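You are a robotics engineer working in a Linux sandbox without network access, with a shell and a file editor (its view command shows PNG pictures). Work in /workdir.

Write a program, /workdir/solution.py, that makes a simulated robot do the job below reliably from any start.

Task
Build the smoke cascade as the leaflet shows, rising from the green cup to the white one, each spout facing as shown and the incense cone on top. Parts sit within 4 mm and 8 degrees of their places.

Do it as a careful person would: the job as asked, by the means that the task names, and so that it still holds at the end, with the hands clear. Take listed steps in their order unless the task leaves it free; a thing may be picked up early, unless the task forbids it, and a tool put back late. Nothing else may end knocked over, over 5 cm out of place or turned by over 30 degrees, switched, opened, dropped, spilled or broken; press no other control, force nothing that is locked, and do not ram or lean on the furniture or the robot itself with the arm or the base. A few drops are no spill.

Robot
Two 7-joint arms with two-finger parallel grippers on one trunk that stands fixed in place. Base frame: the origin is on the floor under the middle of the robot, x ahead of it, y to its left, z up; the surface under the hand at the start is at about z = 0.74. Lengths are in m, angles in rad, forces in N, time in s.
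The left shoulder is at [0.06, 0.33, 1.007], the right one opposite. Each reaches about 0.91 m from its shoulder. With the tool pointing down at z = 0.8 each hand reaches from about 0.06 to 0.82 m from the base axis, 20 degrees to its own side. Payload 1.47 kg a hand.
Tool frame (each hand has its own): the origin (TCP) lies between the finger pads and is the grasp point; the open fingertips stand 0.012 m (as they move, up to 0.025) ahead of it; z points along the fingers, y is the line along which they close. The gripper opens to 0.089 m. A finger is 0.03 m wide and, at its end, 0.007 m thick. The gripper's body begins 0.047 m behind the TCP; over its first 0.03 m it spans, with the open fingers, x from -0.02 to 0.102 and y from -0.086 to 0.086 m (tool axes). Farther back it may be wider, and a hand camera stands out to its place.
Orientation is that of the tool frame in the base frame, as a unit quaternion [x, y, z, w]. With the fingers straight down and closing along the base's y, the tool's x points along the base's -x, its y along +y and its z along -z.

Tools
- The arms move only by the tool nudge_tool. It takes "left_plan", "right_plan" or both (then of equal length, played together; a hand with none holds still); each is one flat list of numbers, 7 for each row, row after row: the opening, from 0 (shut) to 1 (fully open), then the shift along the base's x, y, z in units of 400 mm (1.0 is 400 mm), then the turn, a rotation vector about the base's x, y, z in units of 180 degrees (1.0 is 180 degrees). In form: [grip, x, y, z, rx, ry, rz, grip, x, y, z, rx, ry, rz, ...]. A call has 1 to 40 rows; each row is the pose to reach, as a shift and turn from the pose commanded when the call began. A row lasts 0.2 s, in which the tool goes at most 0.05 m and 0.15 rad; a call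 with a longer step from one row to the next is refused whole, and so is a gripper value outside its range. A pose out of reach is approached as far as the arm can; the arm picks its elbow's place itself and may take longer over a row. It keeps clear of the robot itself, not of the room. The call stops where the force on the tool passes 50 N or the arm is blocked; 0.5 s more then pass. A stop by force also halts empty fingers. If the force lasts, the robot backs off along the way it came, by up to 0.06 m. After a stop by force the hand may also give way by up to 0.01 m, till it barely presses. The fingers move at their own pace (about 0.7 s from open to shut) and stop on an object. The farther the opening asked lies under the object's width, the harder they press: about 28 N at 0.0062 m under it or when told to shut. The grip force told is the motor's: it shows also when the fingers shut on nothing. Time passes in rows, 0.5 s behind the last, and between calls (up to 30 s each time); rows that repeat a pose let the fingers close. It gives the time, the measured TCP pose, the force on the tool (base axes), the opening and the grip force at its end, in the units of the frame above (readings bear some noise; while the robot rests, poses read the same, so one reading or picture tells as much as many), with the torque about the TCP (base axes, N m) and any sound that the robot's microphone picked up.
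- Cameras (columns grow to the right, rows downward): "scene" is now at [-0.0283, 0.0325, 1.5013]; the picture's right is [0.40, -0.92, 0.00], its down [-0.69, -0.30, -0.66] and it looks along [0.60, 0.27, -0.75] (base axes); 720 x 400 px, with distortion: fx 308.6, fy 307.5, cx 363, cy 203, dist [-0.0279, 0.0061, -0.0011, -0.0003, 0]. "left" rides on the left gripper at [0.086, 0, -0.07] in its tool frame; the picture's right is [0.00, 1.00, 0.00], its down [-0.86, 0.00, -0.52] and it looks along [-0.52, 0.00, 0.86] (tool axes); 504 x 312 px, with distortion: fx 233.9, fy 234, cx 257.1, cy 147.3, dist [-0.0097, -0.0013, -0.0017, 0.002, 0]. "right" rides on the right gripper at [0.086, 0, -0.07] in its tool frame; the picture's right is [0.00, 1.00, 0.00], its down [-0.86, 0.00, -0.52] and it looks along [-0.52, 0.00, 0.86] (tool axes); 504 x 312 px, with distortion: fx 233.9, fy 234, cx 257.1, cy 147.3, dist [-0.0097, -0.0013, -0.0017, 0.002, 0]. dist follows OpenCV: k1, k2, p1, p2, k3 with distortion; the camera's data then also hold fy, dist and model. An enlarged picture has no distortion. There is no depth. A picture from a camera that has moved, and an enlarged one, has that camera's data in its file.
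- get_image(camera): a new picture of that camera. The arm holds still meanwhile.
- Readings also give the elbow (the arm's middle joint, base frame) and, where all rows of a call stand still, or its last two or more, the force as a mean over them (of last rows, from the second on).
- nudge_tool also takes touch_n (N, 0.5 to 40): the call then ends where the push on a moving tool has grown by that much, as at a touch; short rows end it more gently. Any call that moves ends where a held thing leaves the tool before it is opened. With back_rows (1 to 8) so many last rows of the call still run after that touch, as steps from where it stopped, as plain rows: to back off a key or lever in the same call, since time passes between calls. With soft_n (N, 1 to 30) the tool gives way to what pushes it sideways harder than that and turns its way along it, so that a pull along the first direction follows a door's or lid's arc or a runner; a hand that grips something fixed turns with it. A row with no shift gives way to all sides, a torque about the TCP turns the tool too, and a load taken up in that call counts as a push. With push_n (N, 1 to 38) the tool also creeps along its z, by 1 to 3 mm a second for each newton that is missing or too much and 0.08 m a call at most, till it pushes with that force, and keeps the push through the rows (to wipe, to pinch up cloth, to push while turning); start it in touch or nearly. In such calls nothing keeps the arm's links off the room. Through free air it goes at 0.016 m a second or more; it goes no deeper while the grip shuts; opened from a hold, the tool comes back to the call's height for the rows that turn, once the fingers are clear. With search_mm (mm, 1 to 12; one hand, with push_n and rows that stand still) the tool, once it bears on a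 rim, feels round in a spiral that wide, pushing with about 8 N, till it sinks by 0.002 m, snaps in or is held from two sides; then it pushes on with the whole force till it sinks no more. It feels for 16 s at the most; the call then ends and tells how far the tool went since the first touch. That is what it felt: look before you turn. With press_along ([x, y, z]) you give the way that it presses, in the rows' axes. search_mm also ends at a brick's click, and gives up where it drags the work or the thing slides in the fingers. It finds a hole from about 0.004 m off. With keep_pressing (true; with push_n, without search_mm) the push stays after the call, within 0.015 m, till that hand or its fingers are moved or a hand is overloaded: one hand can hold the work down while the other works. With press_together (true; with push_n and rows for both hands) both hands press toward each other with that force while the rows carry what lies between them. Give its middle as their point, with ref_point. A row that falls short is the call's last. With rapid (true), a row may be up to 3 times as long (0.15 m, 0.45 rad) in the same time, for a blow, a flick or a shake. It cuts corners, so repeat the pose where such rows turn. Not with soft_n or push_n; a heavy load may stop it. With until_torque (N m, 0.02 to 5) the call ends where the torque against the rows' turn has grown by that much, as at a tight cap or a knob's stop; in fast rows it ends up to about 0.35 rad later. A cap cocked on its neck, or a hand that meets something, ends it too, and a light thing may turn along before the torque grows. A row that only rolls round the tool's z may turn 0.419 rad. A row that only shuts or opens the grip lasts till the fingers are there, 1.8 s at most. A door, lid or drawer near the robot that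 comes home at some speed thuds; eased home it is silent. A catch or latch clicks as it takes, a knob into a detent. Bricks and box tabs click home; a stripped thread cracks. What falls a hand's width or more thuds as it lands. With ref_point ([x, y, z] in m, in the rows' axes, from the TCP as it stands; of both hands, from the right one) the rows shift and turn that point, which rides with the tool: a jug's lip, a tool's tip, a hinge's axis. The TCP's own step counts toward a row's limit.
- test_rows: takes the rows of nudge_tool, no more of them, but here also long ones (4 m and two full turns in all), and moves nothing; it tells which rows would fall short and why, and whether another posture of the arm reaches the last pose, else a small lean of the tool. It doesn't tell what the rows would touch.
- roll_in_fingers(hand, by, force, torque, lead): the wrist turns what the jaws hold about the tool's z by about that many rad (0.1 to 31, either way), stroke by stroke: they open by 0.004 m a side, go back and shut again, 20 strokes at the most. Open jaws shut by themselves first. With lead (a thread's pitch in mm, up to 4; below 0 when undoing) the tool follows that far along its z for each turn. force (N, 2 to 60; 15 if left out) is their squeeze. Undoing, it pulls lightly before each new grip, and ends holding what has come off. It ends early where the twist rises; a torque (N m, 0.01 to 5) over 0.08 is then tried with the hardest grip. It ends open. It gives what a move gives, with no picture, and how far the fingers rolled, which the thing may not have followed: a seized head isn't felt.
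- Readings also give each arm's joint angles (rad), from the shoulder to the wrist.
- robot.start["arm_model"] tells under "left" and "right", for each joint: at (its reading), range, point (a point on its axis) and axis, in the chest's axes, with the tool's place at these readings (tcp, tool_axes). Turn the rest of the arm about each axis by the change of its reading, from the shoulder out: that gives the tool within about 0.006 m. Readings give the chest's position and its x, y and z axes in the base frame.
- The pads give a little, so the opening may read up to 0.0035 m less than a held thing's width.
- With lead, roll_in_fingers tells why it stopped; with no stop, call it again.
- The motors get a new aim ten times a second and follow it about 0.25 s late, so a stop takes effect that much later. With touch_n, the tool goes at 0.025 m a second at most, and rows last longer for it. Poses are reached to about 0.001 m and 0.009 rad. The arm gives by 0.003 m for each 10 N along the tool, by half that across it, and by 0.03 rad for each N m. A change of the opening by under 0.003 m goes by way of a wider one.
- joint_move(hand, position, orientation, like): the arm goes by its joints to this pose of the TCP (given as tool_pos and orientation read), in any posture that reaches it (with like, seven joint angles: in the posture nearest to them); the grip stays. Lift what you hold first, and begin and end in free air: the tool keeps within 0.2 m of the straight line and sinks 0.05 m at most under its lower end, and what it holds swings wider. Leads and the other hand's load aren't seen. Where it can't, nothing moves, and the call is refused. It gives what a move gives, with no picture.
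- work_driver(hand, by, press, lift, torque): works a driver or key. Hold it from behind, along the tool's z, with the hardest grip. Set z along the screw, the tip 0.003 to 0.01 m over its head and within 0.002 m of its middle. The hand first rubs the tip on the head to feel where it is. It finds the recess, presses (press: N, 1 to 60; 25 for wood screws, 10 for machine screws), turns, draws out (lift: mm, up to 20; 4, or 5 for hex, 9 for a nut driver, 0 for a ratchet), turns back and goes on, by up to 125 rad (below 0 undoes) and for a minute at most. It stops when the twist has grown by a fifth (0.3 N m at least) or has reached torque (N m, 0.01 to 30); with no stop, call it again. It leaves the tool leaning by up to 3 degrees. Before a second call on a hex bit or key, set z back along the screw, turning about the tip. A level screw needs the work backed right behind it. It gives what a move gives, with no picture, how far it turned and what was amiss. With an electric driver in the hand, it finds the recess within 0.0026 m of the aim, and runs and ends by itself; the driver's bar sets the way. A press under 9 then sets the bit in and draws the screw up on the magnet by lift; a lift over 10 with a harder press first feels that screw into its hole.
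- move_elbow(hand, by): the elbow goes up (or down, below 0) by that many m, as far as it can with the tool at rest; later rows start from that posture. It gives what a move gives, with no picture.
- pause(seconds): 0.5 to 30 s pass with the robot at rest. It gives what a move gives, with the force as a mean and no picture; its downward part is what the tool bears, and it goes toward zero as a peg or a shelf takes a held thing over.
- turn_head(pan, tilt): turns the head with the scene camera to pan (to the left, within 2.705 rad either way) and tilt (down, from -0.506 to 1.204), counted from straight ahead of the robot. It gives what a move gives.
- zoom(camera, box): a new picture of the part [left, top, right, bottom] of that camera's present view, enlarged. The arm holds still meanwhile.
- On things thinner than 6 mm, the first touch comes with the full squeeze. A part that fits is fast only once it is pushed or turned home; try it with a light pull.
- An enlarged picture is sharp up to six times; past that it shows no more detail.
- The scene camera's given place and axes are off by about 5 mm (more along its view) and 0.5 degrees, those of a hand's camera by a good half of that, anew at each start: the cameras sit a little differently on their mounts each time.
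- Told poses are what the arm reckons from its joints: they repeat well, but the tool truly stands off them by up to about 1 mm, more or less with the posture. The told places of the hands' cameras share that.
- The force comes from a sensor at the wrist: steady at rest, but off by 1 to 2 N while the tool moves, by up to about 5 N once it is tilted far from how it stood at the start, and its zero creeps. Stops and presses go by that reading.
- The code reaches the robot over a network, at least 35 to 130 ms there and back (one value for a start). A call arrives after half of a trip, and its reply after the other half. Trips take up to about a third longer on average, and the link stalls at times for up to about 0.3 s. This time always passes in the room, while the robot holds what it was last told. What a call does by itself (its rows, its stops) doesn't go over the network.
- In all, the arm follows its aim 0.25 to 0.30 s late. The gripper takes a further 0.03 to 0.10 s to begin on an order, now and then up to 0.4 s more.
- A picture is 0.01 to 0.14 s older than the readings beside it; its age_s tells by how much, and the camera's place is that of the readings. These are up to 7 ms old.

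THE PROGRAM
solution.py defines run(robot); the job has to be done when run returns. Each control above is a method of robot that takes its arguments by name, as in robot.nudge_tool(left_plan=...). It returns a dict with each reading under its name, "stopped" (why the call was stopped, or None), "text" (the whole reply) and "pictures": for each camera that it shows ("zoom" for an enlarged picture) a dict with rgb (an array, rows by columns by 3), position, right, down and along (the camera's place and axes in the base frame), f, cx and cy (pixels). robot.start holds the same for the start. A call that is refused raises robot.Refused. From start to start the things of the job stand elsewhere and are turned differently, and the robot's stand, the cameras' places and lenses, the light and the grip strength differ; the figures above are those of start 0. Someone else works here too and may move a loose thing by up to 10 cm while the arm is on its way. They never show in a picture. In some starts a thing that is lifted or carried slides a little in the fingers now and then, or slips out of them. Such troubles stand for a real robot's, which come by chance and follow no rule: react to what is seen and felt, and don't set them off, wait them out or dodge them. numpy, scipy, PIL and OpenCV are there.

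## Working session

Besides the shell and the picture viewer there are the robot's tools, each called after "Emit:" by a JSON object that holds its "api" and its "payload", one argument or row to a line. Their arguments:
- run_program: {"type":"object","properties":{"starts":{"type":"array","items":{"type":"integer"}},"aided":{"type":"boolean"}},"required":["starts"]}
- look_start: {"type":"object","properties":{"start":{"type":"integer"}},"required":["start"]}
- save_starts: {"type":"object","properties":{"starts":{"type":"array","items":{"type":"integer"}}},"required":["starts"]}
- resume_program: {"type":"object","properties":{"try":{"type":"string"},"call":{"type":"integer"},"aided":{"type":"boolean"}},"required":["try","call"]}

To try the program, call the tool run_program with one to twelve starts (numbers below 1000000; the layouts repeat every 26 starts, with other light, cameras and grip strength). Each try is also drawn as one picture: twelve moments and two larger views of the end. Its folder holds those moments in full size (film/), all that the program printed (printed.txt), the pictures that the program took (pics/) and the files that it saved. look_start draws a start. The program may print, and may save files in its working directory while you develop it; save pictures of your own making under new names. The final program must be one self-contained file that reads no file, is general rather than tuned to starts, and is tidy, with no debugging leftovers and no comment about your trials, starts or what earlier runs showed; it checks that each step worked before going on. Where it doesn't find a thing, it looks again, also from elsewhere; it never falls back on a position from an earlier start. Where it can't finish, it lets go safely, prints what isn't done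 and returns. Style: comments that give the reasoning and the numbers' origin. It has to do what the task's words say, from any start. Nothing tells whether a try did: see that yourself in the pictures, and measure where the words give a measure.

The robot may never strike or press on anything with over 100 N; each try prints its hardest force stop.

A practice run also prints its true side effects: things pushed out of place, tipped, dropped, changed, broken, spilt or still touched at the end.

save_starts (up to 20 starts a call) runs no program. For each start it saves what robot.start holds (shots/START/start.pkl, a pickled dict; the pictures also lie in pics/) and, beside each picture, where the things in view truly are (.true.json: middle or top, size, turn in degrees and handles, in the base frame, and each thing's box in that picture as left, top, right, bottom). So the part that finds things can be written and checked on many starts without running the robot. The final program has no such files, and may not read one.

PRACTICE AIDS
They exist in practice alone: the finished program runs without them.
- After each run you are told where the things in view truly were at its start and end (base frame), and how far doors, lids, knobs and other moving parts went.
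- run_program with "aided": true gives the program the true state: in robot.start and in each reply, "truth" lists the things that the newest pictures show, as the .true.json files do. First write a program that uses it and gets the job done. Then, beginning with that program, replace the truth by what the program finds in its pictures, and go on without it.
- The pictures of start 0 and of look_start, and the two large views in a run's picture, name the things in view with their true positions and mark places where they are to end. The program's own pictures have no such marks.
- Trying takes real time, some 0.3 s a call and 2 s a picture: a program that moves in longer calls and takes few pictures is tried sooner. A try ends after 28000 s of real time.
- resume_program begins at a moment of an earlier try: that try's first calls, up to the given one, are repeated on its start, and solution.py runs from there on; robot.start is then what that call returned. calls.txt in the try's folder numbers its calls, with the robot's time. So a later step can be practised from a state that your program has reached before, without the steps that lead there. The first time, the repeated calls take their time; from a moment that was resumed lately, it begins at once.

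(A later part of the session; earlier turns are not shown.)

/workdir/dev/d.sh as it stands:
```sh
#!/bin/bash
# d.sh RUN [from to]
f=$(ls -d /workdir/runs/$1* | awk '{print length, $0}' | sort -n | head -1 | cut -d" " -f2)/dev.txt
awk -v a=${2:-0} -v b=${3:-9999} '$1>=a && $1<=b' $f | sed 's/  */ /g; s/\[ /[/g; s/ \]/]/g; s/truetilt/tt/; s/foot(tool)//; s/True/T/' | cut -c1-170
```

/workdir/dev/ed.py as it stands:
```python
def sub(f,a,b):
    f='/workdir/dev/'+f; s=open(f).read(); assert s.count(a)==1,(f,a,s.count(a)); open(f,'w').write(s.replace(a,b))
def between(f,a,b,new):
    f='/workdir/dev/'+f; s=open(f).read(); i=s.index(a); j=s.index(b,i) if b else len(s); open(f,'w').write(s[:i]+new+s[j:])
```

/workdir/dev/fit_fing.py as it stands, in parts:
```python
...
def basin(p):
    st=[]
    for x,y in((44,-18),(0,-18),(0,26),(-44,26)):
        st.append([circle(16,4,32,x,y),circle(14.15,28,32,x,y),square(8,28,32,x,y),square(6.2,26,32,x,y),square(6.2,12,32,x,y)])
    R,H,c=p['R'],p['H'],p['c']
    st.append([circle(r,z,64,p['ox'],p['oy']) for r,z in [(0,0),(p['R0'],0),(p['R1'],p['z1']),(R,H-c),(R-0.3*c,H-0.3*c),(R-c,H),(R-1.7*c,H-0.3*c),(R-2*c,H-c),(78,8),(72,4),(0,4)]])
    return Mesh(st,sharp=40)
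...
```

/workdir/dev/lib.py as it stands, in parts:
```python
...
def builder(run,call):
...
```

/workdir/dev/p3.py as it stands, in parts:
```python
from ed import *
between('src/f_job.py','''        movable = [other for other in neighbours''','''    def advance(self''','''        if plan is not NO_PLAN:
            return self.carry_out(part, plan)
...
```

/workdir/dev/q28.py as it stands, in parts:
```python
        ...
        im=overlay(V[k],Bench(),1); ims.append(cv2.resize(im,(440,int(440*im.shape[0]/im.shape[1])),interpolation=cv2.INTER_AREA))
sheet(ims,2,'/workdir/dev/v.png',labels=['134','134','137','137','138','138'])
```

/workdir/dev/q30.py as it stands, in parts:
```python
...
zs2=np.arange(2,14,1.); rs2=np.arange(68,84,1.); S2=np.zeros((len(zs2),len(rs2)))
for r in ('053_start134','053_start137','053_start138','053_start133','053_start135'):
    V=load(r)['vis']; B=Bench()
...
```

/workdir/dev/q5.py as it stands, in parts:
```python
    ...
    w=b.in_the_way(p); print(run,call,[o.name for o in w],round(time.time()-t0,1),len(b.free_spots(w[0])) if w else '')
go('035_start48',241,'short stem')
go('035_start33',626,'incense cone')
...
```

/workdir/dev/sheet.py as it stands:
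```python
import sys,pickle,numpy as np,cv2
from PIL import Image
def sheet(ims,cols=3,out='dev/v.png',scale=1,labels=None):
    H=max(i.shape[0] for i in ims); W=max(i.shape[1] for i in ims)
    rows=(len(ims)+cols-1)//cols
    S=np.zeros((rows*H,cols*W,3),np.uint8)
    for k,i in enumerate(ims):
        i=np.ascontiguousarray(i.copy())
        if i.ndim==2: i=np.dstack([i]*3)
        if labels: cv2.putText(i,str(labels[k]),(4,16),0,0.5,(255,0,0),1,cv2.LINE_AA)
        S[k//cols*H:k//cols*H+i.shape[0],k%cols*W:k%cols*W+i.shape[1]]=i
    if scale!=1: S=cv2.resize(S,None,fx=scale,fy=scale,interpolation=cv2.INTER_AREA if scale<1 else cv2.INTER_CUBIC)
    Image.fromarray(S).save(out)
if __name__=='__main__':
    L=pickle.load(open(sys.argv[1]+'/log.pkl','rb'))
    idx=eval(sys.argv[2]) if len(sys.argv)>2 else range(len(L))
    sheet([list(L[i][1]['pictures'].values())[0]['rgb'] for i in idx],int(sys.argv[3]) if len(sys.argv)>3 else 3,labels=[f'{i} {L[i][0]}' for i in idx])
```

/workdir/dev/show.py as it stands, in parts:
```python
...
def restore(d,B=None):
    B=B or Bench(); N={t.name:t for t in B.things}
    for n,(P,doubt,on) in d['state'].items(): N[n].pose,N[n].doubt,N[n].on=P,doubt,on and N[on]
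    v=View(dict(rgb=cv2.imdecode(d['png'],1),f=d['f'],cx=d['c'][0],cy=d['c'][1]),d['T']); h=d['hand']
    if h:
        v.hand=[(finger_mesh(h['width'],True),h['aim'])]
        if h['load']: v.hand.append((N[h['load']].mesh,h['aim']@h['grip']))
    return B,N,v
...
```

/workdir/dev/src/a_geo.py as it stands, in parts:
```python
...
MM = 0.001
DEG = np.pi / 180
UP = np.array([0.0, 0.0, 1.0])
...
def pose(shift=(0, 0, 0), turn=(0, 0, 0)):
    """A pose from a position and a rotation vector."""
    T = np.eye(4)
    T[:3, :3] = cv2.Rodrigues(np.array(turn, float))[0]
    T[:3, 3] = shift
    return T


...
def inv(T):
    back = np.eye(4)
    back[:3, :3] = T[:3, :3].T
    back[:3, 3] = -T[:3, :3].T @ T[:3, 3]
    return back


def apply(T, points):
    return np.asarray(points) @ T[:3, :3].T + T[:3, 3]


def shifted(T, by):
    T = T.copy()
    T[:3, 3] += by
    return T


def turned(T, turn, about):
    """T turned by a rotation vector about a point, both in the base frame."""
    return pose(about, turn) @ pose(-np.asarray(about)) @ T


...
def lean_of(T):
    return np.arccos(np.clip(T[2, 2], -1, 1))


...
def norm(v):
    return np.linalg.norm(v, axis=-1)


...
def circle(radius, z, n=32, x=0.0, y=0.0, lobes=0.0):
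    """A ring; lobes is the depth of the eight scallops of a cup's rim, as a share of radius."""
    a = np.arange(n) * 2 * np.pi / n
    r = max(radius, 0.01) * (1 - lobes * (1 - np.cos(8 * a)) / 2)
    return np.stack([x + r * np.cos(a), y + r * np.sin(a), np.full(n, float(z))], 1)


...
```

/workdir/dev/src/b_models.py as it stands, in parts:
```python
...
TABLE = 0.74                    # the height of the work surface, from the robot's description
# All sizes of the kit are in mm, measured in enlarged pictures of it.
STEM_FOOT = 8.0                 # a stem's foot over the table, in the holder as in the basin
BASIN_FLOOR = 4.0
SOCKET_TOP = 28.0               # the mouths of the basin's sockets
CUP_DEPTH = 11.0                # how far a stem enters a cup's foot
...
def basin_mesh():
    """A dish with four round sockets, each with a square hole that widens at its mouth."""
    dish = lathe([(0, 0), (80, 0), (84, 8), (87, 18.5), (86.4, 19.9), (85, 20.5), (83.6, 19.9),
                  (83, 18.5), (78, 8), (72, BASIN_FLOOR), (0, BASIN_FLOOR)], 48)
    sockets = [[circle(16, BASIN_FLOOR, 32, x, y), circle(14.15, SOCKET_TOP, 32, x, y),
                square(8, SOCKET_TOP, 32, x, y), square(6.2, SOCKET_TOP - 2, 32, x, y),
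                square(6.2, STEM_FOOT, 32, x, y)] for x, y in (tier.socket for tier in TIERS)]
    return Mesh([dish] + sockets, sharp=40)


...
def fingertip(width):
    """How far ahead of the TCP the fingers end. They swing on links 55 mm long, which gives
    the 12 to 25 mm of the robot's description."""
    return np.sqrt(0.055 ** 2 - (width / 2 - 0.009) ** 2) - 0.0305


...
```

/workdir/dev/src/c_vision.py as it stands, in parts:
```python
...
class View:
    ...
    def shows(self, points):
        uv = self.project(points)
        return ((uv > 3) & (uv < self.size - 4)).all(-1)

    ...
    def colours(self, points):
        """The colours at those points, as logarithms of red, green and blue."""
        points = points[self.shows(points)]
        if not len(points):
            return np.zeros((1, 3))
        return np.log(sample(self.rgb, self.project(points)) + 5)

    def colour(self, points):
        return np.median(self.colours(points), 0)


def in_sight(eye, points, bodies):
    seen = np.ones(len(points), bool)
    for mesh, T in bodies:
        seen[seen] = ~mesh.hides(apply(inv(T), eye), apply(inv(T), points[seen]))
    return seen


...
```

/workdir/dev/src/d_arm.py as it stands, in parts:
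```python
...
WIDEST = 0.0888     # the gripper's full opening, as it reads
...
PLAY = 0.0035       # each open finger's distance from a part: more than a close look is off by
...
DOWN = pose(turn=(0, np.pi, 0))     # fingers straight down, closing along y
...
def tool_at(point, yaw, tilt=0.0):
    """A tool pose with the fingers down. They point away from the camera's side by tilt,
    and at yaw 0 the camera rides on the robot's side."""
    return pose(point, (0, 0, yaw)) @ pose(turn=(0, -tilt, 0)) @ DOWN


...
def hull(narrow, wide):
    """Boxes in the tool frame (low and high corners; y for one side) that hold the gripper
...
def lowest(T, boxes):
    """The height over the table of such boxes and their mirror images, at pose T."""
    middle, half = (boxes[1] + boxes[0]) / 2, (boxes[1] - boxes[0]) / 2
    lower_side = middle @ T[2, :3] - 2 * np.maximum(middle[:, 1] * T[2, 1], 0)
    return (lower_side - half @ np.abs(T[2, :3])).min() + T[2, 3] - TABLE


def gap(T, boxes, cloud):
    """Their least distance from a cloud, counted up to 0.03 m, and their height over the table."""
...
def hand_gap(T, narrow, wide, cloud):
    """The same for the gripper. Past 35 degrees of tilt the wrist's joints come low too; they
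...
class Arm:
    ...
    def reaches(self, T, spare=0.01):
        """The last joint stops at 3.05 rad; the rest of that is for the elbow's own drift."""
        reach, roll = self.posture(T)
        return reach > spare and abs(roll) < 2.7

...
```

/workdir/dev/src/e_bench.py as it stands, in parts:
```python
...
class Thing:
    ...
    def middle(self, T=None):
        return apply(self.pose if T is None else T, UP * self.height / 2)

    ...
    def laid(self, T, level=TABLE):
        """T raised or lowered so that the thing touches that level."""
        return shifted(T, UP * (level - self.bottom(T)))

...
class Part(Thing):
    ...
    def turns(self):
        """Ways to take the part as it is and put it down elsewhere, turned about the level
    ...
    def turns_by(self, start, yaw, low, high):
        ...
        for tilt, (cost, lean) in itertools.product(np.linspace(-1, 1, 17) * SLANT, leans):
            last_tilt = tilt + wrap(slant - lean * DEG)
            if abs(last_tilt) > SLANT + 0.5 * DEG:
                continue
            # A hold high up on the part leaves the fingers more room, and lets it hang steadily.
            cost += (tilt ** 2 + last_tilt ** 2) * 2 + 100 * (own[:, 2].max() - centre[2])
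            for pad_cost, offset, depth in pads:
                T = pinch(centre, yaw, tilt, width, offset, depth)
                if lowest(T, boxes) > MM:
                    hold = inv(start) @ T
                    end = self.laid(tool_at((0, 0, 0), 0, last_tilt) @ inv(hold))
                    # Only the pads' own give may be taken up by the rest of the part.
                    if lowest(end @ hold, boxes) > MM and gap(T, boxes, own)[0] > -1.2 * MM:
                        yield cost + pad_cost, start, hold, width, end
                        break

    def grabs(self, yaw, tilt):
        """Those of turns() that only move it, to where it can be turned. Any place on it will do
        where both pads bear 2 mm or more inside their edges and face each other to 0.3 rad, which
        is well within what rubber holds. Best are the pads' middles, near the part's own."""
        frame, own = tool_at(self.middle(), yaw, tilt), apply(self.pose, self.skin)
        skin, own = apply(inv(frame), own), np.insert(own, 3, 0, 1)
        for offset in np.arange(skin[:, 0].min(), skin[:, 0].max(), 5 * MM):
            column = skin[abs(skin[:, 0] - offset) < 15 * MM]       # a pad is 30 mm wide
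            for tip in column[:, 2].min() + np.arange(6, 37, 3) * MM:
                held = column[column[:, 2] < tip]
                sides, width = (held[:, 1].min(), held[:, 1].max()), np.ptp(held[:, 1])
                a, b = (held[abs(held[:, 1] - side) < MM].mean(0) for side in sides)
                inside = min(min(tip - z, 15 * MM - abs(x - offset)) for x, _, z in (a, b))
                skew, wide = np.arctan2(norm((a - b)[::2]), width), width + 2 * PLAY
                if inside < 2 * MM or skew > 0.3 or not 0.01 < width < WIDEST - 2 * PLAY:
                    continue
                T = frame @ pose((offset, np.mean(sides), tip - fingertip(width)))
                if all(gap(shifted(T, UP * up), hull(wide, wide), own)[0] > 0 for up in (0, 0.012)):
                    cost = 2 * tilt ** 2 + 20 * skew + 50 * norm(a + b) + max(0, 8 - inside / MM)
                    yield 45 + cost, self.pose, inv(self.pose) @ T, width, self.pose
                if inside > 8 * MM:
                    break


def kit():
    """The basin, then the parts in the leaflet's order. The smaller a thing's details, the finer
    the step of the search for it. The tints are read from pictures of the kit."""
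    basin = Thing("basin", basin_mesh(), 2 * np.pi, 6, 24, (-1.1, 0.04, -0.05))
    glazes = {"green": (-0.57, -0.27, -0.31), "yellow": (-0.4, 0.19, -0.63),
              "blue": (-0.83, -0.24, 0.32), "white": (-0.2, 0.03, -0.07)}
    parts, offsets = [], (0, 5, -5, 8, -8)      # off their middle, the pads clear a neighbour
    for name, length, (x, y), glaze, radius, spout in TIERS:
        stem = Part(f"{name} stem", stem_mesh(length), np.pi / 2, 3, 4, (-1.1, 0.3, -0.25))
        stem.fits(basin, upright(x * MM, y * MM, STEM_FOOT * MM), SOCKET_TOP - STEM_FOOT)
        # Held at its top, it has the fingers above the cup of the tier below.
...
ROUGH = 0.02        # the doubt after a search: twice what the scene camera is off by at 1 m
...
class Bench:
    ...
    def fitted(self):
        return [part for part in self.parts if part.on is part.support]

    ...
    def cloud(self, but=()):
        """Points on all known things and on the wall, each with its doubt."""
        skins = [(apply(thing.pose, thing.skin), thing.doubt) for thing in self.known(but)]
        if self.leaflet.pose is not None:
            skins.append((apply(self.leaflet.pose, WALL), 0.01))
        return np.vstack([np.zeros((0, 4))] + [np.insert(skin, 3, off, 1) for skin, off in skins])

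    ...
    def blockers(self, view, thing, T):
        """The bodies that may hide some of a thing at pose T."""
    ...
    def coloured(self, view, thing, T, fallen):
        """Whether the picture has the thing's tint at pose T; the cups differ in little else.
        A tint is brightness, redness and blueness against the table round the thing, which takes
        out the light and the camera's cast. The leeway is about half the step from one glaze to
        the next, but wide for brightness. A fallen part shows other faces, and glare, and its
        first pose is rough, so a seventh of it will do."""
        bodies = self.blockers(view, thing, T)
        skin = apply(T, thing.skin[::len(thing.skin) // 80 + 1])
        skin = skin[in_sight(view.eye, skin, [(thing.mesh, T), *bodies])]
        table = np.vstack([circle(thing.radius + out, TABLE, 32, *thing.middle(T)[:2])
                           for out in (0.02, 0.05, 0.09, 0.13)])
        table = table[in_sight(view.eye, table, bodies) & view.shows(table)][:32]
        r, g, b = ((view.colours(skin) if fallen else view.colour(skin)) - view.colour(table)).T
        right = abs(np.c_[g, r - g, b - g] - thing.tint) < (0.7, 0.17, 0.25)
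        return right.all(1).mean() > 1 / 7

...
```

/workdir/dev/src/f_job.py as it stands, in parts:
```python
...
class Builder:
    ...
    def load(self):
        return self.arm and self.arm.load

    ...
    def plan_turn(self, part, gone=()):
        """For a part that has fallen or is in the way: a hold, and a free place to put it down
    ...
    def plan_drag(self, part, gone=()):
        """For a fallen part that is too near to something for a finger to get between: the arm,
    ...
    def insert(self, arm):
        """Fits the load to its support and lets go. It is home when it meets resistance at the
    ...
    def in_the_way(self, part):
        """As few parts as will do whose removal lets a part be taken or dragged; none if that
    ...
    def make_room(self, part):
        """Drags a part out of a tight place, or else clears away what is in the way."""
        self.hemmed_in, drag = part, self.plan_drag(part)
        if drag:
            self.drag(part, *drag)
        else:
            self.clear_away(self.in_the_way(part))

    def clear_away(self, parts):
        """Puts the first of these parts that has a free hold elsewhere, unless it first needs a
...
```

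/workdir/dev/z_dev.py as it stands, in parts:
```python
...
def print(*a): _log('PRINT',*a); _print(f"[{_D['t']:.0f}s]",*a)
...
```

```bash
cd /workdir/dev; cp -r src src_bak_1215; cat ed.py x4.py x10.py; python3 - <<'E'
from ed import *
sub('src/b_models.py','''STEM_FOOT = 8.0                 # a stem's foot over the table, in the holder as in the basin
BASIN_FLOOR = 4.0
''','''STEM_FOOT = 8.0                 # a stem's foot over the table, in the holder as in the basin
BASIN_FLOOR = 8.0
''')
sub('src/b_models.py','(83, 18.5), (78, 8), (72, BASIN_FLOOR)','(83, 18.5), (79, 10.5), (75, BASIN_FLOOR)')
sub('src/b_models.py','circle(16, BASIN_FLOOR, 32, x, y)','circle(15.7, BASIN_FLOOR, 32, x, y)')
E
grep -n "BASIN_FLOOR" src/*.py; ./d.sh 053_start137 826 900; ./d.sh 053_start138 930 970;  python3 hist.py 053_start137 incense | tail -4; python3 hist.py 053_start138 incense | tail -4
```

```text
def sub(f,a,b):
    f='/workdir/dev/'+f; s=open(f).read(); assert s.count(a)==1,(f,a,s.count(a)); open(f,'w').write(s.replace(a,b))
def between(f,a,b,new):
    f='/workdir/dev/'+f; s=open(f).read(); i=s.index(a); j=s.index(b,i) if b else len(s); open(f,'w').write(s[:i]+new+s[j:])
# resume from a logged state: RES maps the call number to a run
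def _resume(robot,run,call):
    st=pickle.load(open(f'/workdir/runs/{run}/log.pkl','rb'))['states']; st=st[max(k for k in st if k<=call)]
    robot.start={**st['arms'][0]['reply'],**robot.start,'pictures':st['cams'],'head pan, tilt':[0,0]}
    b=Builder(robot); N={t.name:t for t in b.bench.things}
    for n,(P,d,on,last) in st['things'].items(): N[n].pose,N[n].doubt,N[n].on,N[n].last=P,d,on and N[on],last
    b.spots=st['spots']
    for a,s in zip(b.arms,st['arms']):
        a.__dict__.update(s); a.load=s['load'] and N[s['load']]
        if st['arm']==a.side: b.arm=a
    return b
# resume 049_start131 after the slip, with the state of its aided twin
def _run(robot):
    L=pickle.load(open('/workdir/runs/050_start131/log.pkl','rb'))['states']
    st=L[min(k for k in L if L[k]['things']['longest stem'][2]=='basin')]
    robot.start={**st['arms'][0]['reply'],**robot.start,'pictures':st['cams'],'head pan, tilt':[0,0]}
    b=Builder(robot); N={t.name:t for t in b.bench.things}
    for n,(P,d,on,last) in st['things'].items(): N[n].pose,N[n].doubt,N[n].on,N[n].last=P,d,on and N[on],last
    b.spots=st['spots']
    for a,s in zip(b.arms,st['arms']):
        a.mount=s['mount']; a.aim=a.measured()
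    b.arm=b.arms[0]; w=N['white cup']; w.origin=w.pose; w.pose=None; w.last=np.array([0.6,0.11,0.9]); b.shaken=True
    try: b.build()
    except Trouble as e: print('Stopped',e)
    b.wind_up(); print([p.name for p in b.bench.parts if p.on is not p.support])
src/b_models.py:9:BASIN_FLOOR = 8.0
src/b_models.py:32:                  (83, 18.5), (79, 10.5), (75, BASIN_FLOOR), (0, BASIN_FLOOR)], 48)
src/b_models.py:33:    sockets = [[circle(15.7, BASIN_FLOOR, 32, x, y), circle(14.15, SOCKET_TOP, 32, x, y),
src/e_bench.py:434:        others = cKDTree(others[others[:, 2] > TABLE + (BASIN_FLOOR + 3) * MM])
src/e_bench.py:507:        floor = TABLE + BASIN_FLOOR * MM * in_basin
 829.6 #458 lower 30.0 left 10.5 F[-0.1, 0.4, 0.6] touch side[-0.1 -0.]
 832.4 #460 PLAN incense cone NONE 3.6s
 832.4 #460 PLAN drag incense cone right [27.7 -11.5 0.]
 849.0 #466 lower 30.0 left 2.9 F[-0.2, 0.2, 0.5] touch side[-1.9 -0.8]
 849.0 #466 PRINT Trying again: the incense cone is not felt where it was seen.
 849.0 #466 STATE
 851.6 #469 v83 track basin T m0.66 sh0.26 d[0.7 -2.9] -0.9 err [1. -0.5 1.] -1.1 tt 0
 856.0 #471 v84 track basin T m0.75 sh0.21 d[-0.1 -0.5] 0.8 err [0.8 -0.9 1.] -0.3 tt 0
 856.0 #471 v85 pin incense cone False 3.3s lean89 up8.1 err [0.5 -0.6 0.1] 0.0 tt 90 43:0.43 79:0.56 89:0.81 78:0.55 88:0.70 76:0.55 78:0.56 75:0.55 78:0.53
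 860.4 #473 v87 find incense cone T 2.0s lean49 err [0.9 -0.4 0.] -0.0 tt 90
 863.9 #475 v88 track basin T m0.75 sh0.21 d[-0. 0.1] -0.0 err [0.8 -0.9 1.] -0.4 tt 0
 868.1 #477 v89 track basin T m0.69 sh0.24 d[0.1 0.2] -0.3 err [0.9 -0.7 1.] -0.7 tt 0
 868.1 #477 v90 pin incense cone False 2.8s lean88 up8.3 err [0.5 -0.6 0.3] -0.0 tt 90 55:0.53 88:0.83 77:0.55 88:0.83 84:0.42 88:0.83 76:0.64 78:0.55 107:0.34
 872.1 #479 v92 find incense cone T 5.8s lean52 err [0.7 -15.4 1.] -0.0 tt 90
 878.0 #481 v93 track basin T m0.56 sh0.25 d[0.3 -0.7] 0.2 err [1.2 -1.3 1.] -0.4 tt 0
 885.3 #483 v94 find incense cone T 8.6s lean71 err [-6.9 -17.8 19.8] -0.0 tt 90
 892.9 #485 v95 track basin T m0.73 sh0.51 d[-0.5 0.5] 0.0 err [0.7 -0.9 1.] -0.4 tt 0
 897.4 #487 v96 track basin T m0.73 sh0.34 d[-0.2 0.3] 0.9 err [0.6 -0.6 1.] 0.5 tt 0
 897.4 #487 v97 pin incense cone T 2.0s lean84 up7.2 err [0.1 -0.6 0.5] 0.0 tt 90 45:0.31 109:0.60 114:0.30 87:0.44 65:0.56 113:0.43 84:0.78 96:0.61 108:0.47
 897.4 #487 PLAN incense cone NONE 5.9s
 897.4 #487 PLAN incense cone NONE 4.1s
 897.4 #487 PRINT Trying again: no room can be made to get at the incense cone.
 897.4 #487 STATE
 933.2 #485 lower 30.0 left 10.7 F[-0.3, -0.1, 0.6] touch side[0.4 0.3]
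 936.1 #487 PLAN incense cone NONE 8.1s
 936.1 #487 PLAN drag incense cone right [-27.7 11.5 0.]
 958.5 #494 lower 30.0 left 9.0 F[0.2, 0.6, 0.0] touch side[0.3 -1.]
 964.4 #499 v99 track basin T m0.70 sh0.39 d[0.6 -1.2] 1.2 err [0.4 -0.5 1.] 0.6 tt 0
 968.6 #501 v100 track basin T m0.89 sh0.17 d[-0.6 -0.] -1.0 err [-0.2 -0.5 1.] -0.4 tt 0
 968.6 #501 v101 pin incense cone T 2.0s lean88 up4.0 err [-0.4 0.2 -4.] -0.0 tt 90 72:0.19 89:0.85 88:0.85 89:0.85 89:0.85 67:0.38 88:0.85 63:0.40 108:0.35
 968.6 #501 PLAN incense cone NONE 6.9s
 968.6 #501 PLAN incense cone NONE 4.6s
 968.6 #501 PRINT Trying again: no room can be made to get at the incense cone.
 968.6 #501 STATE
0 1.6 incense cone [711. -15. 758.] 0
363 551.0 incense cone [712. -15. 787.] 0
364 552.7 incense cone [711. -15. 836.] 0
365 555.3 incense cone [556.  24. 756.] 90
379 552.5 incense cone [ 391. -227.  787.] 0
380 554.1 incense cone [ 391. -227.  812.] 0
381 556.3 incense cone [545. -33. 756.] 90
495 961.8 incense cone [537. -28. 756.] 90
```

```bash
cd /workdir/dev; export OMP_NUM_THREADS=1 OPENBLAS_NUM_THREADS=1; cat > q31.py <<'E'
from lib import *
import matplotlib
E
python3 -c "import matplotlib" ; cat > q31.py <<'E'
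from lib import *
cases=[('053_start134',181,'short stem'),('053_start137',460,'incense cone'),('053_start137',491,'incense cone'),('053_start138',487,'incense cone'),('053_start138',501,'incense cone'),('053_start137',388,'incense cone'),('053_start138',410,'incense cone')]
ims=[]
for run,call,name in cases:
    b,N=builder(run,call); p=N[name]; B=b.bench
    if p.pose is None: print('none'); continue
    p.pose=p.laid(p.pose,TABLE+0.008); p.doubt=MM
    t0=time.time(); r=b.plan_turn(p); d=b.plan_drag(p)
    print(run,call,[x.name for x in B.fitted()],'turn',r.cost,'drag',d and (d[0].side,d[2]*1000,lean_of(d[1]@DOWN)/DEG),time.time()-t0, 'doubt',B.basin.doubt)
    im=np.full((400,400,3),255,np.uint8); c=B.basin.middle()
    def put(P,col):
        for q in P: cv2.circle(im,(int(200-(q[1]-c[1])*2200),int(200-(q[0]-c[0])*2200)),1,col,-1)
    cl=B.cloud([p]); put(cl[cl[:,2]>0.751],(120,120,120)); put(apply(p.pose,p.skin),(255,0,0)); ims.append(im)
sheet(ims,4,'/workdir/dev/v.png',labels=[f'{r} {c}' for r,c,_ in cases])
E
python3 q31.py
```

```text
053_start134 181 ['shortest stem', 'green cup'] turn inf drag None 6.912339448928833 doubt 0.0006682245722642918
053_start137 460 ['shortest stem', 'green cup', 'short stem'] turn inf drag ('right', array([ 27.72, -11.48,   0.  ]), np.float64(0.0)) 4.078672885894775 doubt 0.0005
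053_start137 491 ['shortest stem', 'green cup', 'short stem'] turn inf drag None 10.946332454681396 doubt 0.0005
053_start138 487 ['shortest stem', 'green cup', 'short stem'] turn inf drag ('right', array([-27.72,  11.48,   0.  ]), np.float64(0.0)) 10.568512439727783 doubt 0.0005
053_start138 501 ['shortest stem', 'green cup', 'short stem'] turn inf drag None 10.219873428344727 doubt 0.0005
053_start137 388 ['shortest stem', 'green cup', 'short stem', 'yellow cup', 'long stem', 'blue cup', 'longest stem', 'white cup'] turn inf drag None 4.527297258377075 doubt 0.0005
053_start138 410 ['shortest stem', 'green cup', 'short stem', 'yellow cup', 'long stem', 'blue cup', 'longest stem', 'white cup', 'collar'] turn inf drag None 10.56495714187622 doubt 0.0005Traceback (most recent call last):
  File "<string>", line 1, in <module>
    import matplotlib
ModuleNotFoundError: No module named 'matplotlib'
```

View /workdir/dev/v.png

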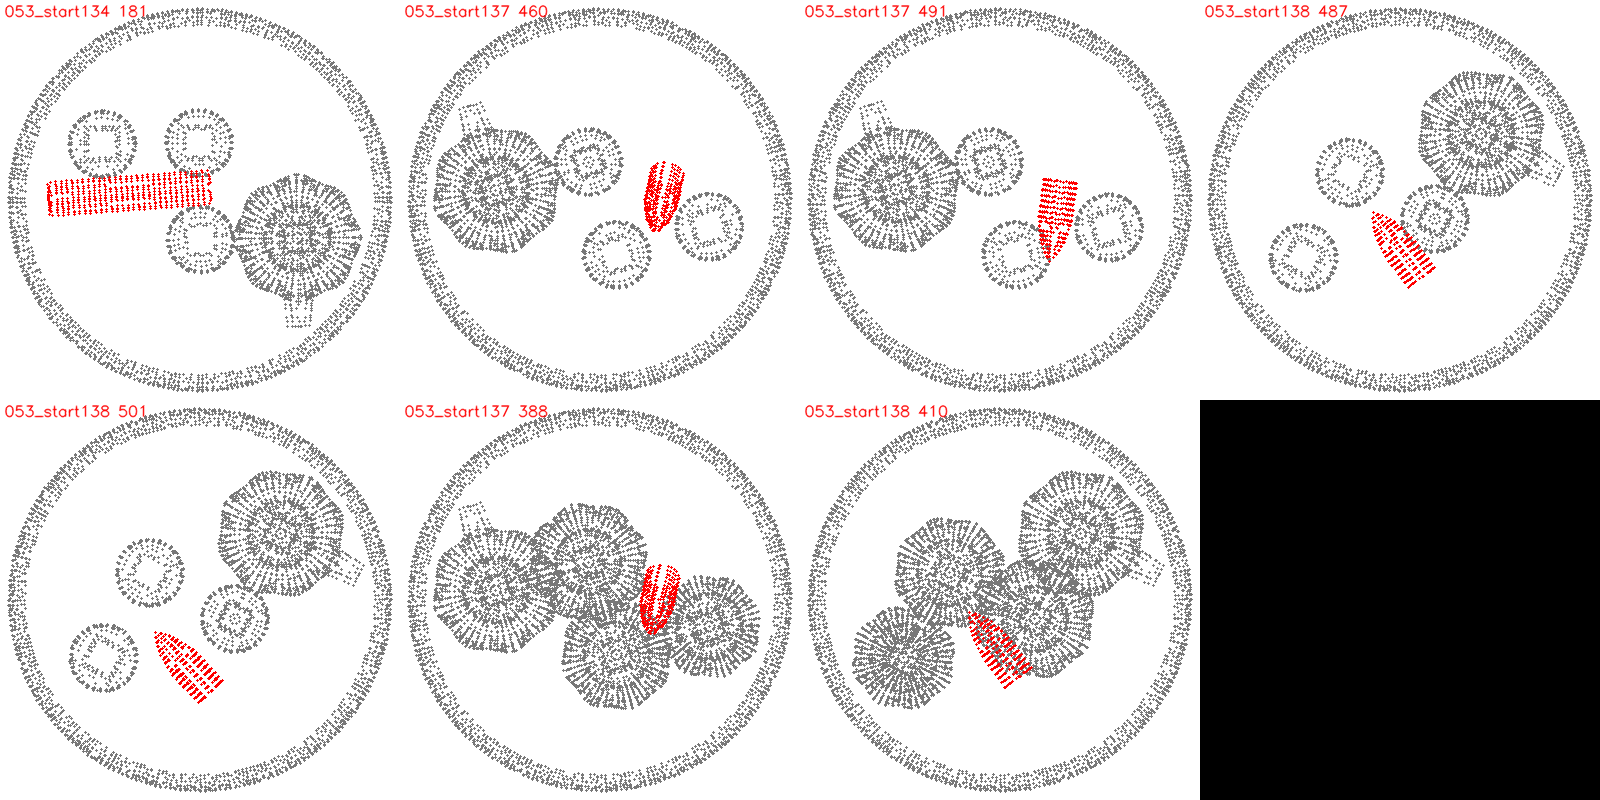

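```bash
cd /workdir/dev; export OMP_NUM_THREADS=1 OPENBLAS_NUM_THREADS=1; python3 - <<'E'
from ed import *
sub('src/e_bench.py','''                if lowest(T, boxes) > MM:
                    hold = inv(start) @ T''','''                if lowest(T, boxes) > own[:, 2].min() - TABLE + MM:
                    hold = inv(start) @ T''')
E
cat > q31.py <<'E'
from lib import *
cases=[('053_start134',181,'short stem'),('053_start137',491,'incense cone'),('053_start138',487,'incense cone'),('053_start138',501,'incense cone')]
for run,call,name in cases:
    b,N=builder(run,call); p=N[name]; B=b.bench
    p.pose=p.laid(p.pose,TABLE+0.008); p.doubt=MM
    for gone in ([],B.fitted()):
        t0=time.time(); r=b.plan_turn(p,gone); d=b.plan_drag(p,gone)
        print(run,call,len(gone),'turn',r.cost,'drag',d and (d[0].side,d[2]*1000,lean_of(d[1]@DOWN)/DEG),time.time()-t0)
E
python3 q31.py
```

```text
053_start134 181 0 turn inf drag None 7.490499973297119
053_start134 181 2 turn inf drag None 7.318089962005615
053_start137 491 0 turn inf drag None 10.147568225860596
053_start137 491 3 turn inf drag None 10.137269020080566
053_start138 487 0 turn inf drag ('right', array([-27.72,  11.48,   0.  ]), np.float64(0.0)) 10.674571990966797
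053_start138 487 3 turn inf drag ('left', array([-27.72,  11.48,   0.  ]), np.float64(14.999999999999995)) 10.07941198348999
053_start138 501 0 turn inf drag None 10.069944858551025
053_start138 501 3 turn inf drag None 9.4892897605896
```

```bash
cd /workdir/dev; export OMP_NUM_THREADS=1 OPENBLAS_NUM_THREADS=1; cat > q32.py <<'E'
from lib import *
run,call,name=sys.argv[1],int(sys.argv[2]),sys.argv[3]
b,N=builder(run,call); p=N[name]; B=b.bench
p.pose=p.laid(p.pose,TABLE+0.008); p.doubt=MM
cloud=B.cloud([p,*B.fitted()]); turns=sorted(p.turns(),key=first); print(len(turns),sum(t[0]>=45 for t in turns))
res=[]
for cost,start,hold,width,end in turns:
    T=start@hold; g=hand_gap(T,width,width+2*PLAY,cloud); boxes=hull(width,width+2*PLAY)
    per=[gap(T,(boxes[0][k:k+1],boxes[1][k:k+1]),cloud)[0]*1000 for k in range(4)]
    res.append((g[0]*1000,cost,width*1000,lean_of(T@DOWN)/DEG,[a.reaches(T) for a in b.arms],np.array(per),lowest(T,boxes)*1000))
res.sort(key=lambda r:-r[0])
for r in res[:14]: print('gap %.1f cost %.1f w %.1f tilt %.0f'%r[:4],*r[4:])
E
python3 q32.py 053_start138 501 "incense cone"; python3 q32.py 053_start137 491 "incense cone"; python3 q32.py 053_start134 181 "short stem"
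```

```text
2219 2209
gap -1.7 cost 52.7 w 15.0 tilt 16 [np.True_, np.True_] [-1.67 -0.87 18.65 30.  ] 9.029460121440458
gap -2.1 cost 53.1 w 15.0 tilt 32 [np.True_, np.True_] [-2.08 -1.   11.77 17.74] 5.760160231232048
gap -2.1 cost 50.6 w 15.0 tilt 16 [np.True_, np.True_] [-2.09 -0.87 16.64 24.53] 6.145675033625508
gap -2.2 cost 50.7 w 15.0 tilt 16 [np.True_, np.False_] [-2.09 -1.89 16.89 29.45] 6.784019471865799
gap -2.5 cost 52.7 w 15.0 tilt 32 [np.True_, np.True_] [-2.33 -2.52 17.64 30.  ] 14.244612169235449
gap -2.6 cost 51.9 w 15.0 tilt 32 [np.True_, np.False_] [-2.59 -1.43 18.3  28.74] 14.967247747491363
gap -2.6 cost 51.9 w 15.0 tilt 32 [np.True_, np.True_] [-2.59 -1.74 17.95 28.74] 14.780275143740806
gap -2.7 cost 52.0 w 13.3 tilt 0 [np.True_, np.False_] [-1.77 -2.68 24.89 30.  ] 17.3912616101195
gap -2.7 cost 52.0 w 13.3 tilt 0 [np.True_, np.True_] [-1.11 -2.68 24.89 30.  ] 17.3912616101195
gap -2.9 cost 52.6 w 15.0 tilt 16 [np.True_, np.False_] [-1.93 -1.31 19.64 30.  ] 9.667804559680748
gap -2.9 cost 53.0 w 15.0 tilt 32 [np.True_, np.True_] [-2.16 -2.93 16.93 30.  ] 13.708949194730202
gap -2.9 cost 53.1 w 15.0 tilt 32 [np.True_, np.True_] [-2.11 -2.93 13.58 19.98] 8.409756552398173
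gap -2.9 cost 53.1 w 15.0 tilt 32 [np.True_, np.True_] [-2.16 -2.93 15.69 21.77] 11.059352873564187
gap -3.0 cost 52.5 w 15.0 tilt 16 [np.True_, np.True_] [-2.24 -2.98 19.64 30.  ] 10.407646900525425
2300 2290
gap -2.7 cost 53.4 w 37.3 tilt 0 [np.True_, np.True_] [-2.66 -0.06 22.03 30.  ] 14.534195584402276
gap -2.7 cost 52.1 w 37.3 tilt 0 [np.True_, np.True_] [-2.72 -0.16 19.03 29.03] 11.534195584402385
gap -2.8 cost 51.9 w 37.3 tilt 0 [np.True_, np.True_] [-2.77 -0.36 16.03 26.03] 8.534195584402271
gap -2.9 cost 53.4 w 37.3 tilt 0 [np.True_, np.True_] [-2.89 -0.44 22.03 30.  ] 14.534195584402276
gap -3.0 cost 51.9 w 37.3 tilt 0 [np.True_, np.True_] [-2.97 -0.46 13.03 23.03] 5.534195584402379
gap -3.0 cost 52.4 w 37.3 tilt 0 [np.True_, np.True_] [-2.97 -0.54 19.03 29.03] 11.534195584402273
gap -3.0 cost 52.3 w 37.3 tilt 0 [np.True_, np.True_] [-3.01 -0.75 16.03 26.03] 8.534195584402271
gap -3.0 cost 52.3 w 37.3 tilt 0 [np.True_, np.True_] [-3.05 -0.85 13.03 23.03] 5.534195584402379
gap -3.4 cost 52.4 w 37.3 tilt 16 [np.True_, np.True_] [-3.43 -1.39 10.39 19.79] 6.294560609217403
gap -3.4 cost 52.5 w 37.3 tilt 16 [np.True_, np.True_] [-3.43 -1.68 10.15 19.79] 6.189552064740145
gap -3.6 cost 52.2 w 37.3 tilt 16 [np.True_, np.True_] [-3.57  0.9  12.62 20.38] 9.468978274189244
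gap -3.6 cost 52.2 w 37.3 tilt 16 [np.True_, np.True_] [-3.57  0.19 10.29 18.11] 6.585193186374294
gap -3.6 cost 52.3 w 37.3 tilt 16 [np.True_, np.True_] [-3.57  1.23 15.01 22.78] 12.352763362004193
gap -3.9 cost 52.2 w 37.3 tilt 16 [np.True_, np.True_] [-3.93 -0.52  7.95 15.76] 3.7014080985593445
1995 1989
gap -3.1 cost 55.4 w 15.4 tilt 16 [np.True_, np.True_] [-3.11  1.36 14.07 21.87] 11.424927948038842
gap -3.4 cost 59.4 w 17.4 tilt 32 [np.False_, np.True_] [-3.35  2.9   9.07 15.2 ] 10.448395979864355
gap -4.1 cost 54.5 w 15.4 tilt 16 [np.True_, np.False_] [-4.06  0.56 21.49 30.  ] 7.52419705988594
gap -4.2 cost 51.3 w 15.4 tilt 16 [np.True_, np.True_] [-4.16  1.36 11.72 19.51] 8.541142860223673
gap -4.6 cost 56.3 w 15.4 tilt 16 [np.True_, np.False_] [-4.61  1.23 21.49 30.  ] 7.781752894540528
gap -4.7 cost 51.3 w 73.7 tilt 0 [np.True_, np.True_] [-4.73 -0.48 25.1  30.  ] 17.76394160395711
gap -4.7 cost 52.2 w 15.4 tilt 0 [np.True_, np.False_] [-4.74  0.6  19.1  29.1 ] 11.763941603957328
gap -4.8 cost 51.8 w 15.4 tilt 16 [np.True_, np.False_] [-4.77 -0.12 18.49 28.49] 4.897967806725578
gap -4.8 cost 54.2 w 15.4 tilt 32 [np.True_, np.False_] [-4.84 -0.43 13.43 23.43] 2.9663325640512106
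gap -4.8 cost 56.4 w 15.4 tilt 32 [np.True_, np.False_] [-4.84  0.89 16.43 26.43] 5.510476852520485
gap -4.9 cost 51.3 w 15.4 tilt 16 [np.True_, np.False_] [-4.91  0.3  18.49 28.49] 4.640411972070879
gap -4.9 cost 51.4 w 73.7 tilt 16 [np.False_, np.False_] [-4.95  0.49 17.48 30.  ] 15.527115763380394
gap -4.9 cost 51.4 w 73.7 tilt 16 [np.False_, np.False_] [-4.95  0.49 17.27 30.  ] 15.409473519988115
gap -5.0 cost 49.8 w 73.7 tilt 0 [np.True_, np.True_] [-4.95 -0.63 22.1  30.  ] 14.763941603957331
```

```bash
cd /workdir/dev; export OMP_NUM_THREADS=1 OPENBLAS_NUM_THREADS=1; python3 - <<'E'
from ed import *
sub('src/e_bench.py','for offset in np.arange(skin[:, 0].min(), skin[:, 0].max(), 5 * MM):','for offset in np.arange(skin[:, 0].min() - 0.01, skin[:, 0].max() + 0.012, 4 * MM):')
E
python3 q32.py 053_start138 501 "incense cone" | head -8; python3 q32.py 053_start137 491 "incense cone" | head -8; python3 q32.py 053_start134 181 "short stem" | head -8;  python3 q32.py 053_start138 487 "incense cone" | head -8
```

```text
3646 3636
gap 2.0 cost 55.3 w 14.7 tilt 0 [np.True_, np.True_] [ 2.02  8.48 24.68 30.  ] 17.18197506815544
gap 1.7 cost 54.1 w 16.4 tilt 0 [np.True_, np.True_] [ 1.65  7.43 18.68 28.68] 11.181975068155436
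gap 1.6 cost 52.3 w 13.3 tilt 0 [np.True_, np.True_] [ 1.58  4.37 24.62 30.  ] 17.11679380789444
gap 1.5 cost 54.2 w 16.4 tilt 16 [np.True_, np.True_] [ 1.46  6.49 14.08 21.84] 11.141051318741656
gap 1.3 cost 52.4 w 13.3 tilt 0 [np.True_, np.False_] [ 1.31  3.59 24.62 30.  ] 17.11679380789444
gap 1.3 cost 53.0 w 13.3 tilt 16 [np.True_, np.True_] [ 1.31  3.94 19.62 30.  ] 10.259421074353403
gap 1.1 cost 54.9 w 16.4 tilt 16 [np.True_, np.False_] [ 1.13  5.85 13.87 21.6 ] 10.965646005593799
3582 3572
gap -2.7 cost 53.4 w 37.3 tilt 0 [np.True_, np.True_] [-2.66  0.56 22.03 30.  ] 14.534195584402386
gap -2.7 cost 51.4 w 37.3 tilt 0 [np.True_, np.True_] [-2.72  0.36 19.03 29.03] 11.534195584402273
gap -2.8 cost 51.3 w 37.3 tilt 0 [np.True_, np.True_] [-2.77  0.25 16.03 26.03] 8.534195584402271
gap -2.9 cost 53.4 w 37.3 tilt 0 [np.True_, np.True_] [-2.85  0.64 22.03 30.  ] 14.534195584402276
gap -3.0 cost 50.9 w 37.3 tilt 0 [np.True_, np.True_] [-2.96  0.64 16.03 26.03] 8.534195584402271
gap -3.0 cost 51.1 w 37.3 tilt 0 [np.True_, np.True_] [-2.96  0.64 19.03 29.03] 11.534195584402385
gap -3.0 cost 51.3 w 37.3 tilt 0 [np.True_, np.True_] [-3.01  0.15 13.03 23.03] 5.534195584402268
3797 3791
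gap -0.5 cost 55.2 w 15.4 tilt 32 [np.True_, np.True_] [-0.47  4.7   9.22 15.51] 10.704300354172801
gap -1.6 cost 54.4 w 15.4 tilt 32 [np.True_, np.True_] [-1.58  3.24  8.61 14.73] 9.92715378289688
gap -2.0 cost 54.7 w 15.4 tilt 16 [np.True_, np.True_] [-1.96  3.36 14.48 22.25] 11.976202659672586
gap -2.6 cost 54.8 w 15.4 tilt 16 [np.True_, np.True_] [-2.56  4.4  14.5  22.25] 11.83995991557274
gap -2.7 cost 52.3 w 73.7 tilt 48 [np.True_, np.True_] [-2.7   3.75  7.95 12.64] 15.618293119748161
gap -2.8 cost 53.8 w 15.4 tilt 32 [np.True_, np.True_] [-2.82  3.08  6.8  12.94] 7.383009494427606
gap -2.8 cost 55.2 w 15.4 tilt 32 [np.True_, np.True_] [-2.82  3.08  7.29 13.62] 8.160156065703529
3501 3492
gap -0.4 cost 55.4 w 14.7 tilt 0 [np.True_, np.True_] [-0.43  7.07 24.56 30.  ] 17.064890796660737
gap -0.9 cost 54.1 w 16.4 tilt 0 [np.True_, np.True_] [-0.94  6.56 18.56 28.56] 11.064890796660842
gap -1.1 cost 54.1 w 16.4 tilt 0 [np.True_, np.True_] [-1.12  6.38 15.56 25.56] 8.06489079666084
gap -2.1 cost 52.7 w 13.3 tilt 0 [np.True_, np.True_] [-2.12  4.74 24.56 30.  ] 17.064890796660737
gap -2.3 cost 52.7 w 13.3 tilt 0 [np.True_, np.False_] [-2.29  4.03 24.56 30.  ] 17.064890796660848
gap -2.3 cost 52.4 w 15.0 tilt 0 [np.True_, np.True_] [-2.34  4.4  21.56 30.  ] 14.064890796660734
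gap -2.5 cost 52.0 w 15.0 tilt 0 [np.True_, np.True_] [-2.5   4.05 18.56 28.56] 11.06489079666073
```

```bash
cd /workdir/dev; export OMP_NUM_THREADS=1 OPENBLAS_NUM_THREADS=1; cat > q33.py <<'E'
from show import *
V=load('053_start137')['vis']
for i in (85,86,90,91,97,98):
    d=V[i]; B,N,v=restore(d); t=N[d['name']]; T=d['out']; bodies=B.blockers(v,t,T)
    table=np.vstack([circle(t.radius+out,TABLE,32,*t.middle(T)[:2]) for out in (0.02,0.05,0.09,0.13)])
    table=table[in_sight(v.eye,table,bodies)&v.shows(table)][:32]
    skin=apply(T,t.skin[::len(t.skin)//80+1]); skin=skin[in_sight(v.eye,skin,[(t.mesh,T),*bodies])]
    r,g,b=np.median(v.colours(skin)-v.colour(table),0)
    print(i,d['kind'],len(table),len(skin),B.coloured(v,t,T,True),np.array([g,r-g,b-g]),t.tint,np.exp(v.colour(table)))
print([ (i,d['kind']) for i,d in enumerate(V) if d['name']=='incense cone'])
E
python3 q33.py; ./d.sh 053_start137 | grep -E "pin |find " | head -8
```

```text
85 pin 0 32 False [ 3.96  0.51 -0.45] [-1.    0.45 -0.42] [1. 1. 1.]
86 pin 0 43 False [ 3.96  0.51 -0.42] [-1.    0.45 -0.42] [1. 1. 1.]
90 pin 0 45 False [ 3.99  0.54 -0.49] [-1.    0.45 -0.42] [1. 1. 1.]
91 pin 0 31 False [ 4.14  0.5  -0.42] [-1.    0.45 -0.42] [1. 1. 1.]
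97 pin 4 37 True [-0.82  0.54 -0.45] [-1.    0.45 -0.42] [133.48 130.66 124.69]
98 pin 10 45 True [-0.97  0.52 -0.36] [-1.    0.45 -0.42] [134.46 130.67 123.84]
[(9, 'track'), (71, 'track'), (72, 'find'), (75, 'pin'), (76, 'pin'), (85, 'pin'), (86, 'pin'), (87, 'find'), (90, 'pin'), (91, 'pin'), (92, 'find'), (94, 'find'), (97, 'pin'), (98, 'pin'), (101, 'pin'), (102, 'pin'), (105, 'pin'), (106, 'pin'), (109, 'pin'), (110, 'pin'), (113, 'pin'), (114, 'pin'), (117, 'pin'), (118, 'pin')]
 24.4 #19 v0 find basin T 0.8s lean0 err [-7.2 9.1 1.] -0.4 tt 0
 26.4 #22 v1 find leaflet T 0.6s lean0 
 28.3 #28 v5 find stem holder T 2.0s lean0 
 28.3 #28 v5 find green cup T 1.1s lean0 err [-7.9 11.9 0.1] 1.4 tt 0
 28.3 #28 v5 find yellow cup T 0.9s lean0 err [-5.6 6.4 0.1] 0.3 tt 0
 28.3 #28 v5 find blue cup T 0.8s lean0 err [-10.9 11.9 0.1] -0.3 tt 0
 28.3 #28 v5 find white cup T 1.0s lean0 err [-4.5 6. 0.1] 0.2 tt 0
 28.3 #28 v5 find collar T 0.5s lean0 err [-6.2 10.4 0.6] 0.0 tt 0
```

```bash
cd /workdir/dev; export OMP_NUM_THREADS=1 OPENBLAS_NUM_THREADS=1; python3 - <<'E'
from ed import *
sub('src/e_bench.py','''        the next, but wide for brightness. A fallen part shows other faces, and glare, and its
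        first pose is rough, so a seventh of it will do."""''','''        the next, but wide for brightness, which says nothing where the dark basin hides the table.
        A fallen part shows other faces, and glare, and its first pose is rough, so a seventh of
        it will do."""''')
between('src/e_bench.py','        table = np.vstack([circle(thing.radius + out','        return right.all(1)','''        rings = np.vstack([circle(thing.radius + out, TABLE, 32, *thing.middle(T)[:2])
                           for out in (0.02, 0.05, 0.09, 0.13)])
        table = rings[in_sight(view.eye, rings, bodies) & view.shows(rings)][:32]
        ground, bright = (view.colour(table), 0.7) if len(table) else (view.colour(rings), np.inf)
        r, g, b = ((view.colours(skin) if fallen else view.colour(skin)) - ground).T
        right = abs(np.c_[g, r - g, b - g] - thing.tint) < (bright, 0.17, 0.25)
''')
between('src/e_bench.py','    def grabs(self, yaw, tilt):','\n\ndef kit():','''    def grabs(self, yaw, tilt):
        """Those of turns() that only move it, to where it can be turned. Any place on it will do
        where both pads bear 2 mm or more inside their edges and face each other to 0.3 rad, which
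        is well within what rubber holds. Best are the pads' middles, near the part's own. Last
        come those that call it 3 mm narrower, to leave the fingers less play in a tight place."""
        frame, own = tool_at(self.middle(), yaw, tilt), apply(self.pose, self.skin)
        skin, own = apply(inv(frame), own), np.insert(own, 3, 0, 1)
        for offset in np.arange(skin[:, 0].min() - 0.01, skin[:, 0].max() + 0.012, 4 * MM):
            column = skin[abs(skin[:, 0] - offset) < 15 * MM]       # a pad is 30 mm wide
            for tip in column[:, 2].min() + np.arange(6, 37, 3) * MM:
                held = column[column[:, 2] < tip]
                sides, width = (held[:, 1].min(), held[:, 1].max()), np.ptp(held[:, 1])
                a, b = (held[abs(held[:, 1] - side) < MM].mean(0) for side in sides)
                inside = min(min(tip - z, 15 * MM - abs(x - offset)) for x, _, z in (a, b))
                skew, wide = np.arctan2(norm((a - b)[::2]), width), width + 2 * PLAY
                if inside < 2 * MM or skew > 0.3 or not 0.01 < width < WIDEST - 2 * PLAY:
                    continue
                T = frame @ pose((offset, np.mean(sides), tip - fingertip(width)))
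                if all(gap(shifted(T, UP * up), hull(wide, wide), own)[0] > 0 for up in (0, 0.012)):
                    cost = 2 * tilt ** 2 + 20 * skew + 50 * norm(a + b) + max(0, 8 - inside / MM)
                    for least, less in ((45, 0), (55, 3 * MM)):
                        yield least + cost, self.pose, inv(self.pose) @ T, width - less, self.pose
                if inside > 8 * MM:
                    break
''')
sub('src/f_job.py','''            self.clear_away(self.in_the_way(part))
''','''            self.clear_away(self.in_the_way(part))
            part.doubt = ROUGH      # more of it shows now
''')
E
python3 q33.py | head -6; python3 q31.py; cat > q34.py <<'E'
from lib import *
import cProfile,pstats
b,N=builder('053_start137',491); p=N['incense cone']
cProfile.run('b.plan_turn(p)','/tmp/prof'); pstats.Stats('/tmp/prof').sort_stats('cumtime').print_stats(8)
E
python3 q34.py | tail -14 | cut -c1-140
```

```text
85 pin 0 32 False [ 3.96  0.51 -0.45] [-1.    0.45 -0.42] [1. 1. 1.]
86 pin 0 43 True [ 3.96  0.51 -0.42] [-1.    0.45 -0.42] [1. 1. 1.]
90 pin 0 45 True [ 3.99  0.54 -0.49] [-1.    0.45 -0.42] [1. 1. 1.]
91 pin 0 31 True [ 4.14  0.5  -0.42] [-1.    0.45 -0.42] [1. 1. 1.]
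97 pin 4 37 True [-0.82  0.54 -0.45] [-1.    0.45 -0.42] [133.48 130.66 124.69]
98 pin 10 45 True [-0.97  0.52 -0.36] [-1.    0.45 -0.42] [134.46 130.67 123.84]
053_start134 181 0 turn inf drag None 23.458199739456177
053_start134 181 2 turn inf drag None 22.95332384109497
053_start137 491 0 turn inf drag None 31.84287142753601
053_start137 491 3 turn inf drag None 28.72157073020935
053_start138 487 0 turn inf drag ('right', array([-27.72,  11.48,   0.  ]), np.float64(0.0)) 29.03761625289917
053_start138 487 3 turn inf drag ('left', array([-27.72,  11.48,   0.  ]), np.float64(14.999999999999995)) 27.552896976470947
053_start138 501 0 turn 55.01430051135344 drag None 15.258909940719604
053_start138 501 3 turn 54.87925985198148 drag None 14.41870641708374
   Ordered by: cumulative time
   List reduced from 131 to 8 due to restriction <8>

   ncalls  tottime  percall  cumtime  percall filename:lineno(function)
        1    0.000    0.000   31.766   31.766 {built-in method builtins.exec}
        1    0.004    0.004   31.766   31.766 <string>:1(<module>)
        1    0.103    0.103   31.763   31.763 /workdir/dev/src/f_job.py:367(plan_turn)
    20842   18.160    0.001   28.141    0.001 /workdir/dev/src/d_arm.py:56(gap)
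    14308    0.112    0.000   28.026    0.002 /workdir/dev/src/f_job.py:281(rate)
    11352    0.095    0.000   26.928    0.002 /workdir/dev/src/d_arm.py:68(hand_gap)
   864929    4.410    0.000    4.410    0.000 {built-in method builtins.abs}
    35770    3.717    0.000    3.724    0.000 /workdir/dev/src/a_geo.py:51(apply)
```

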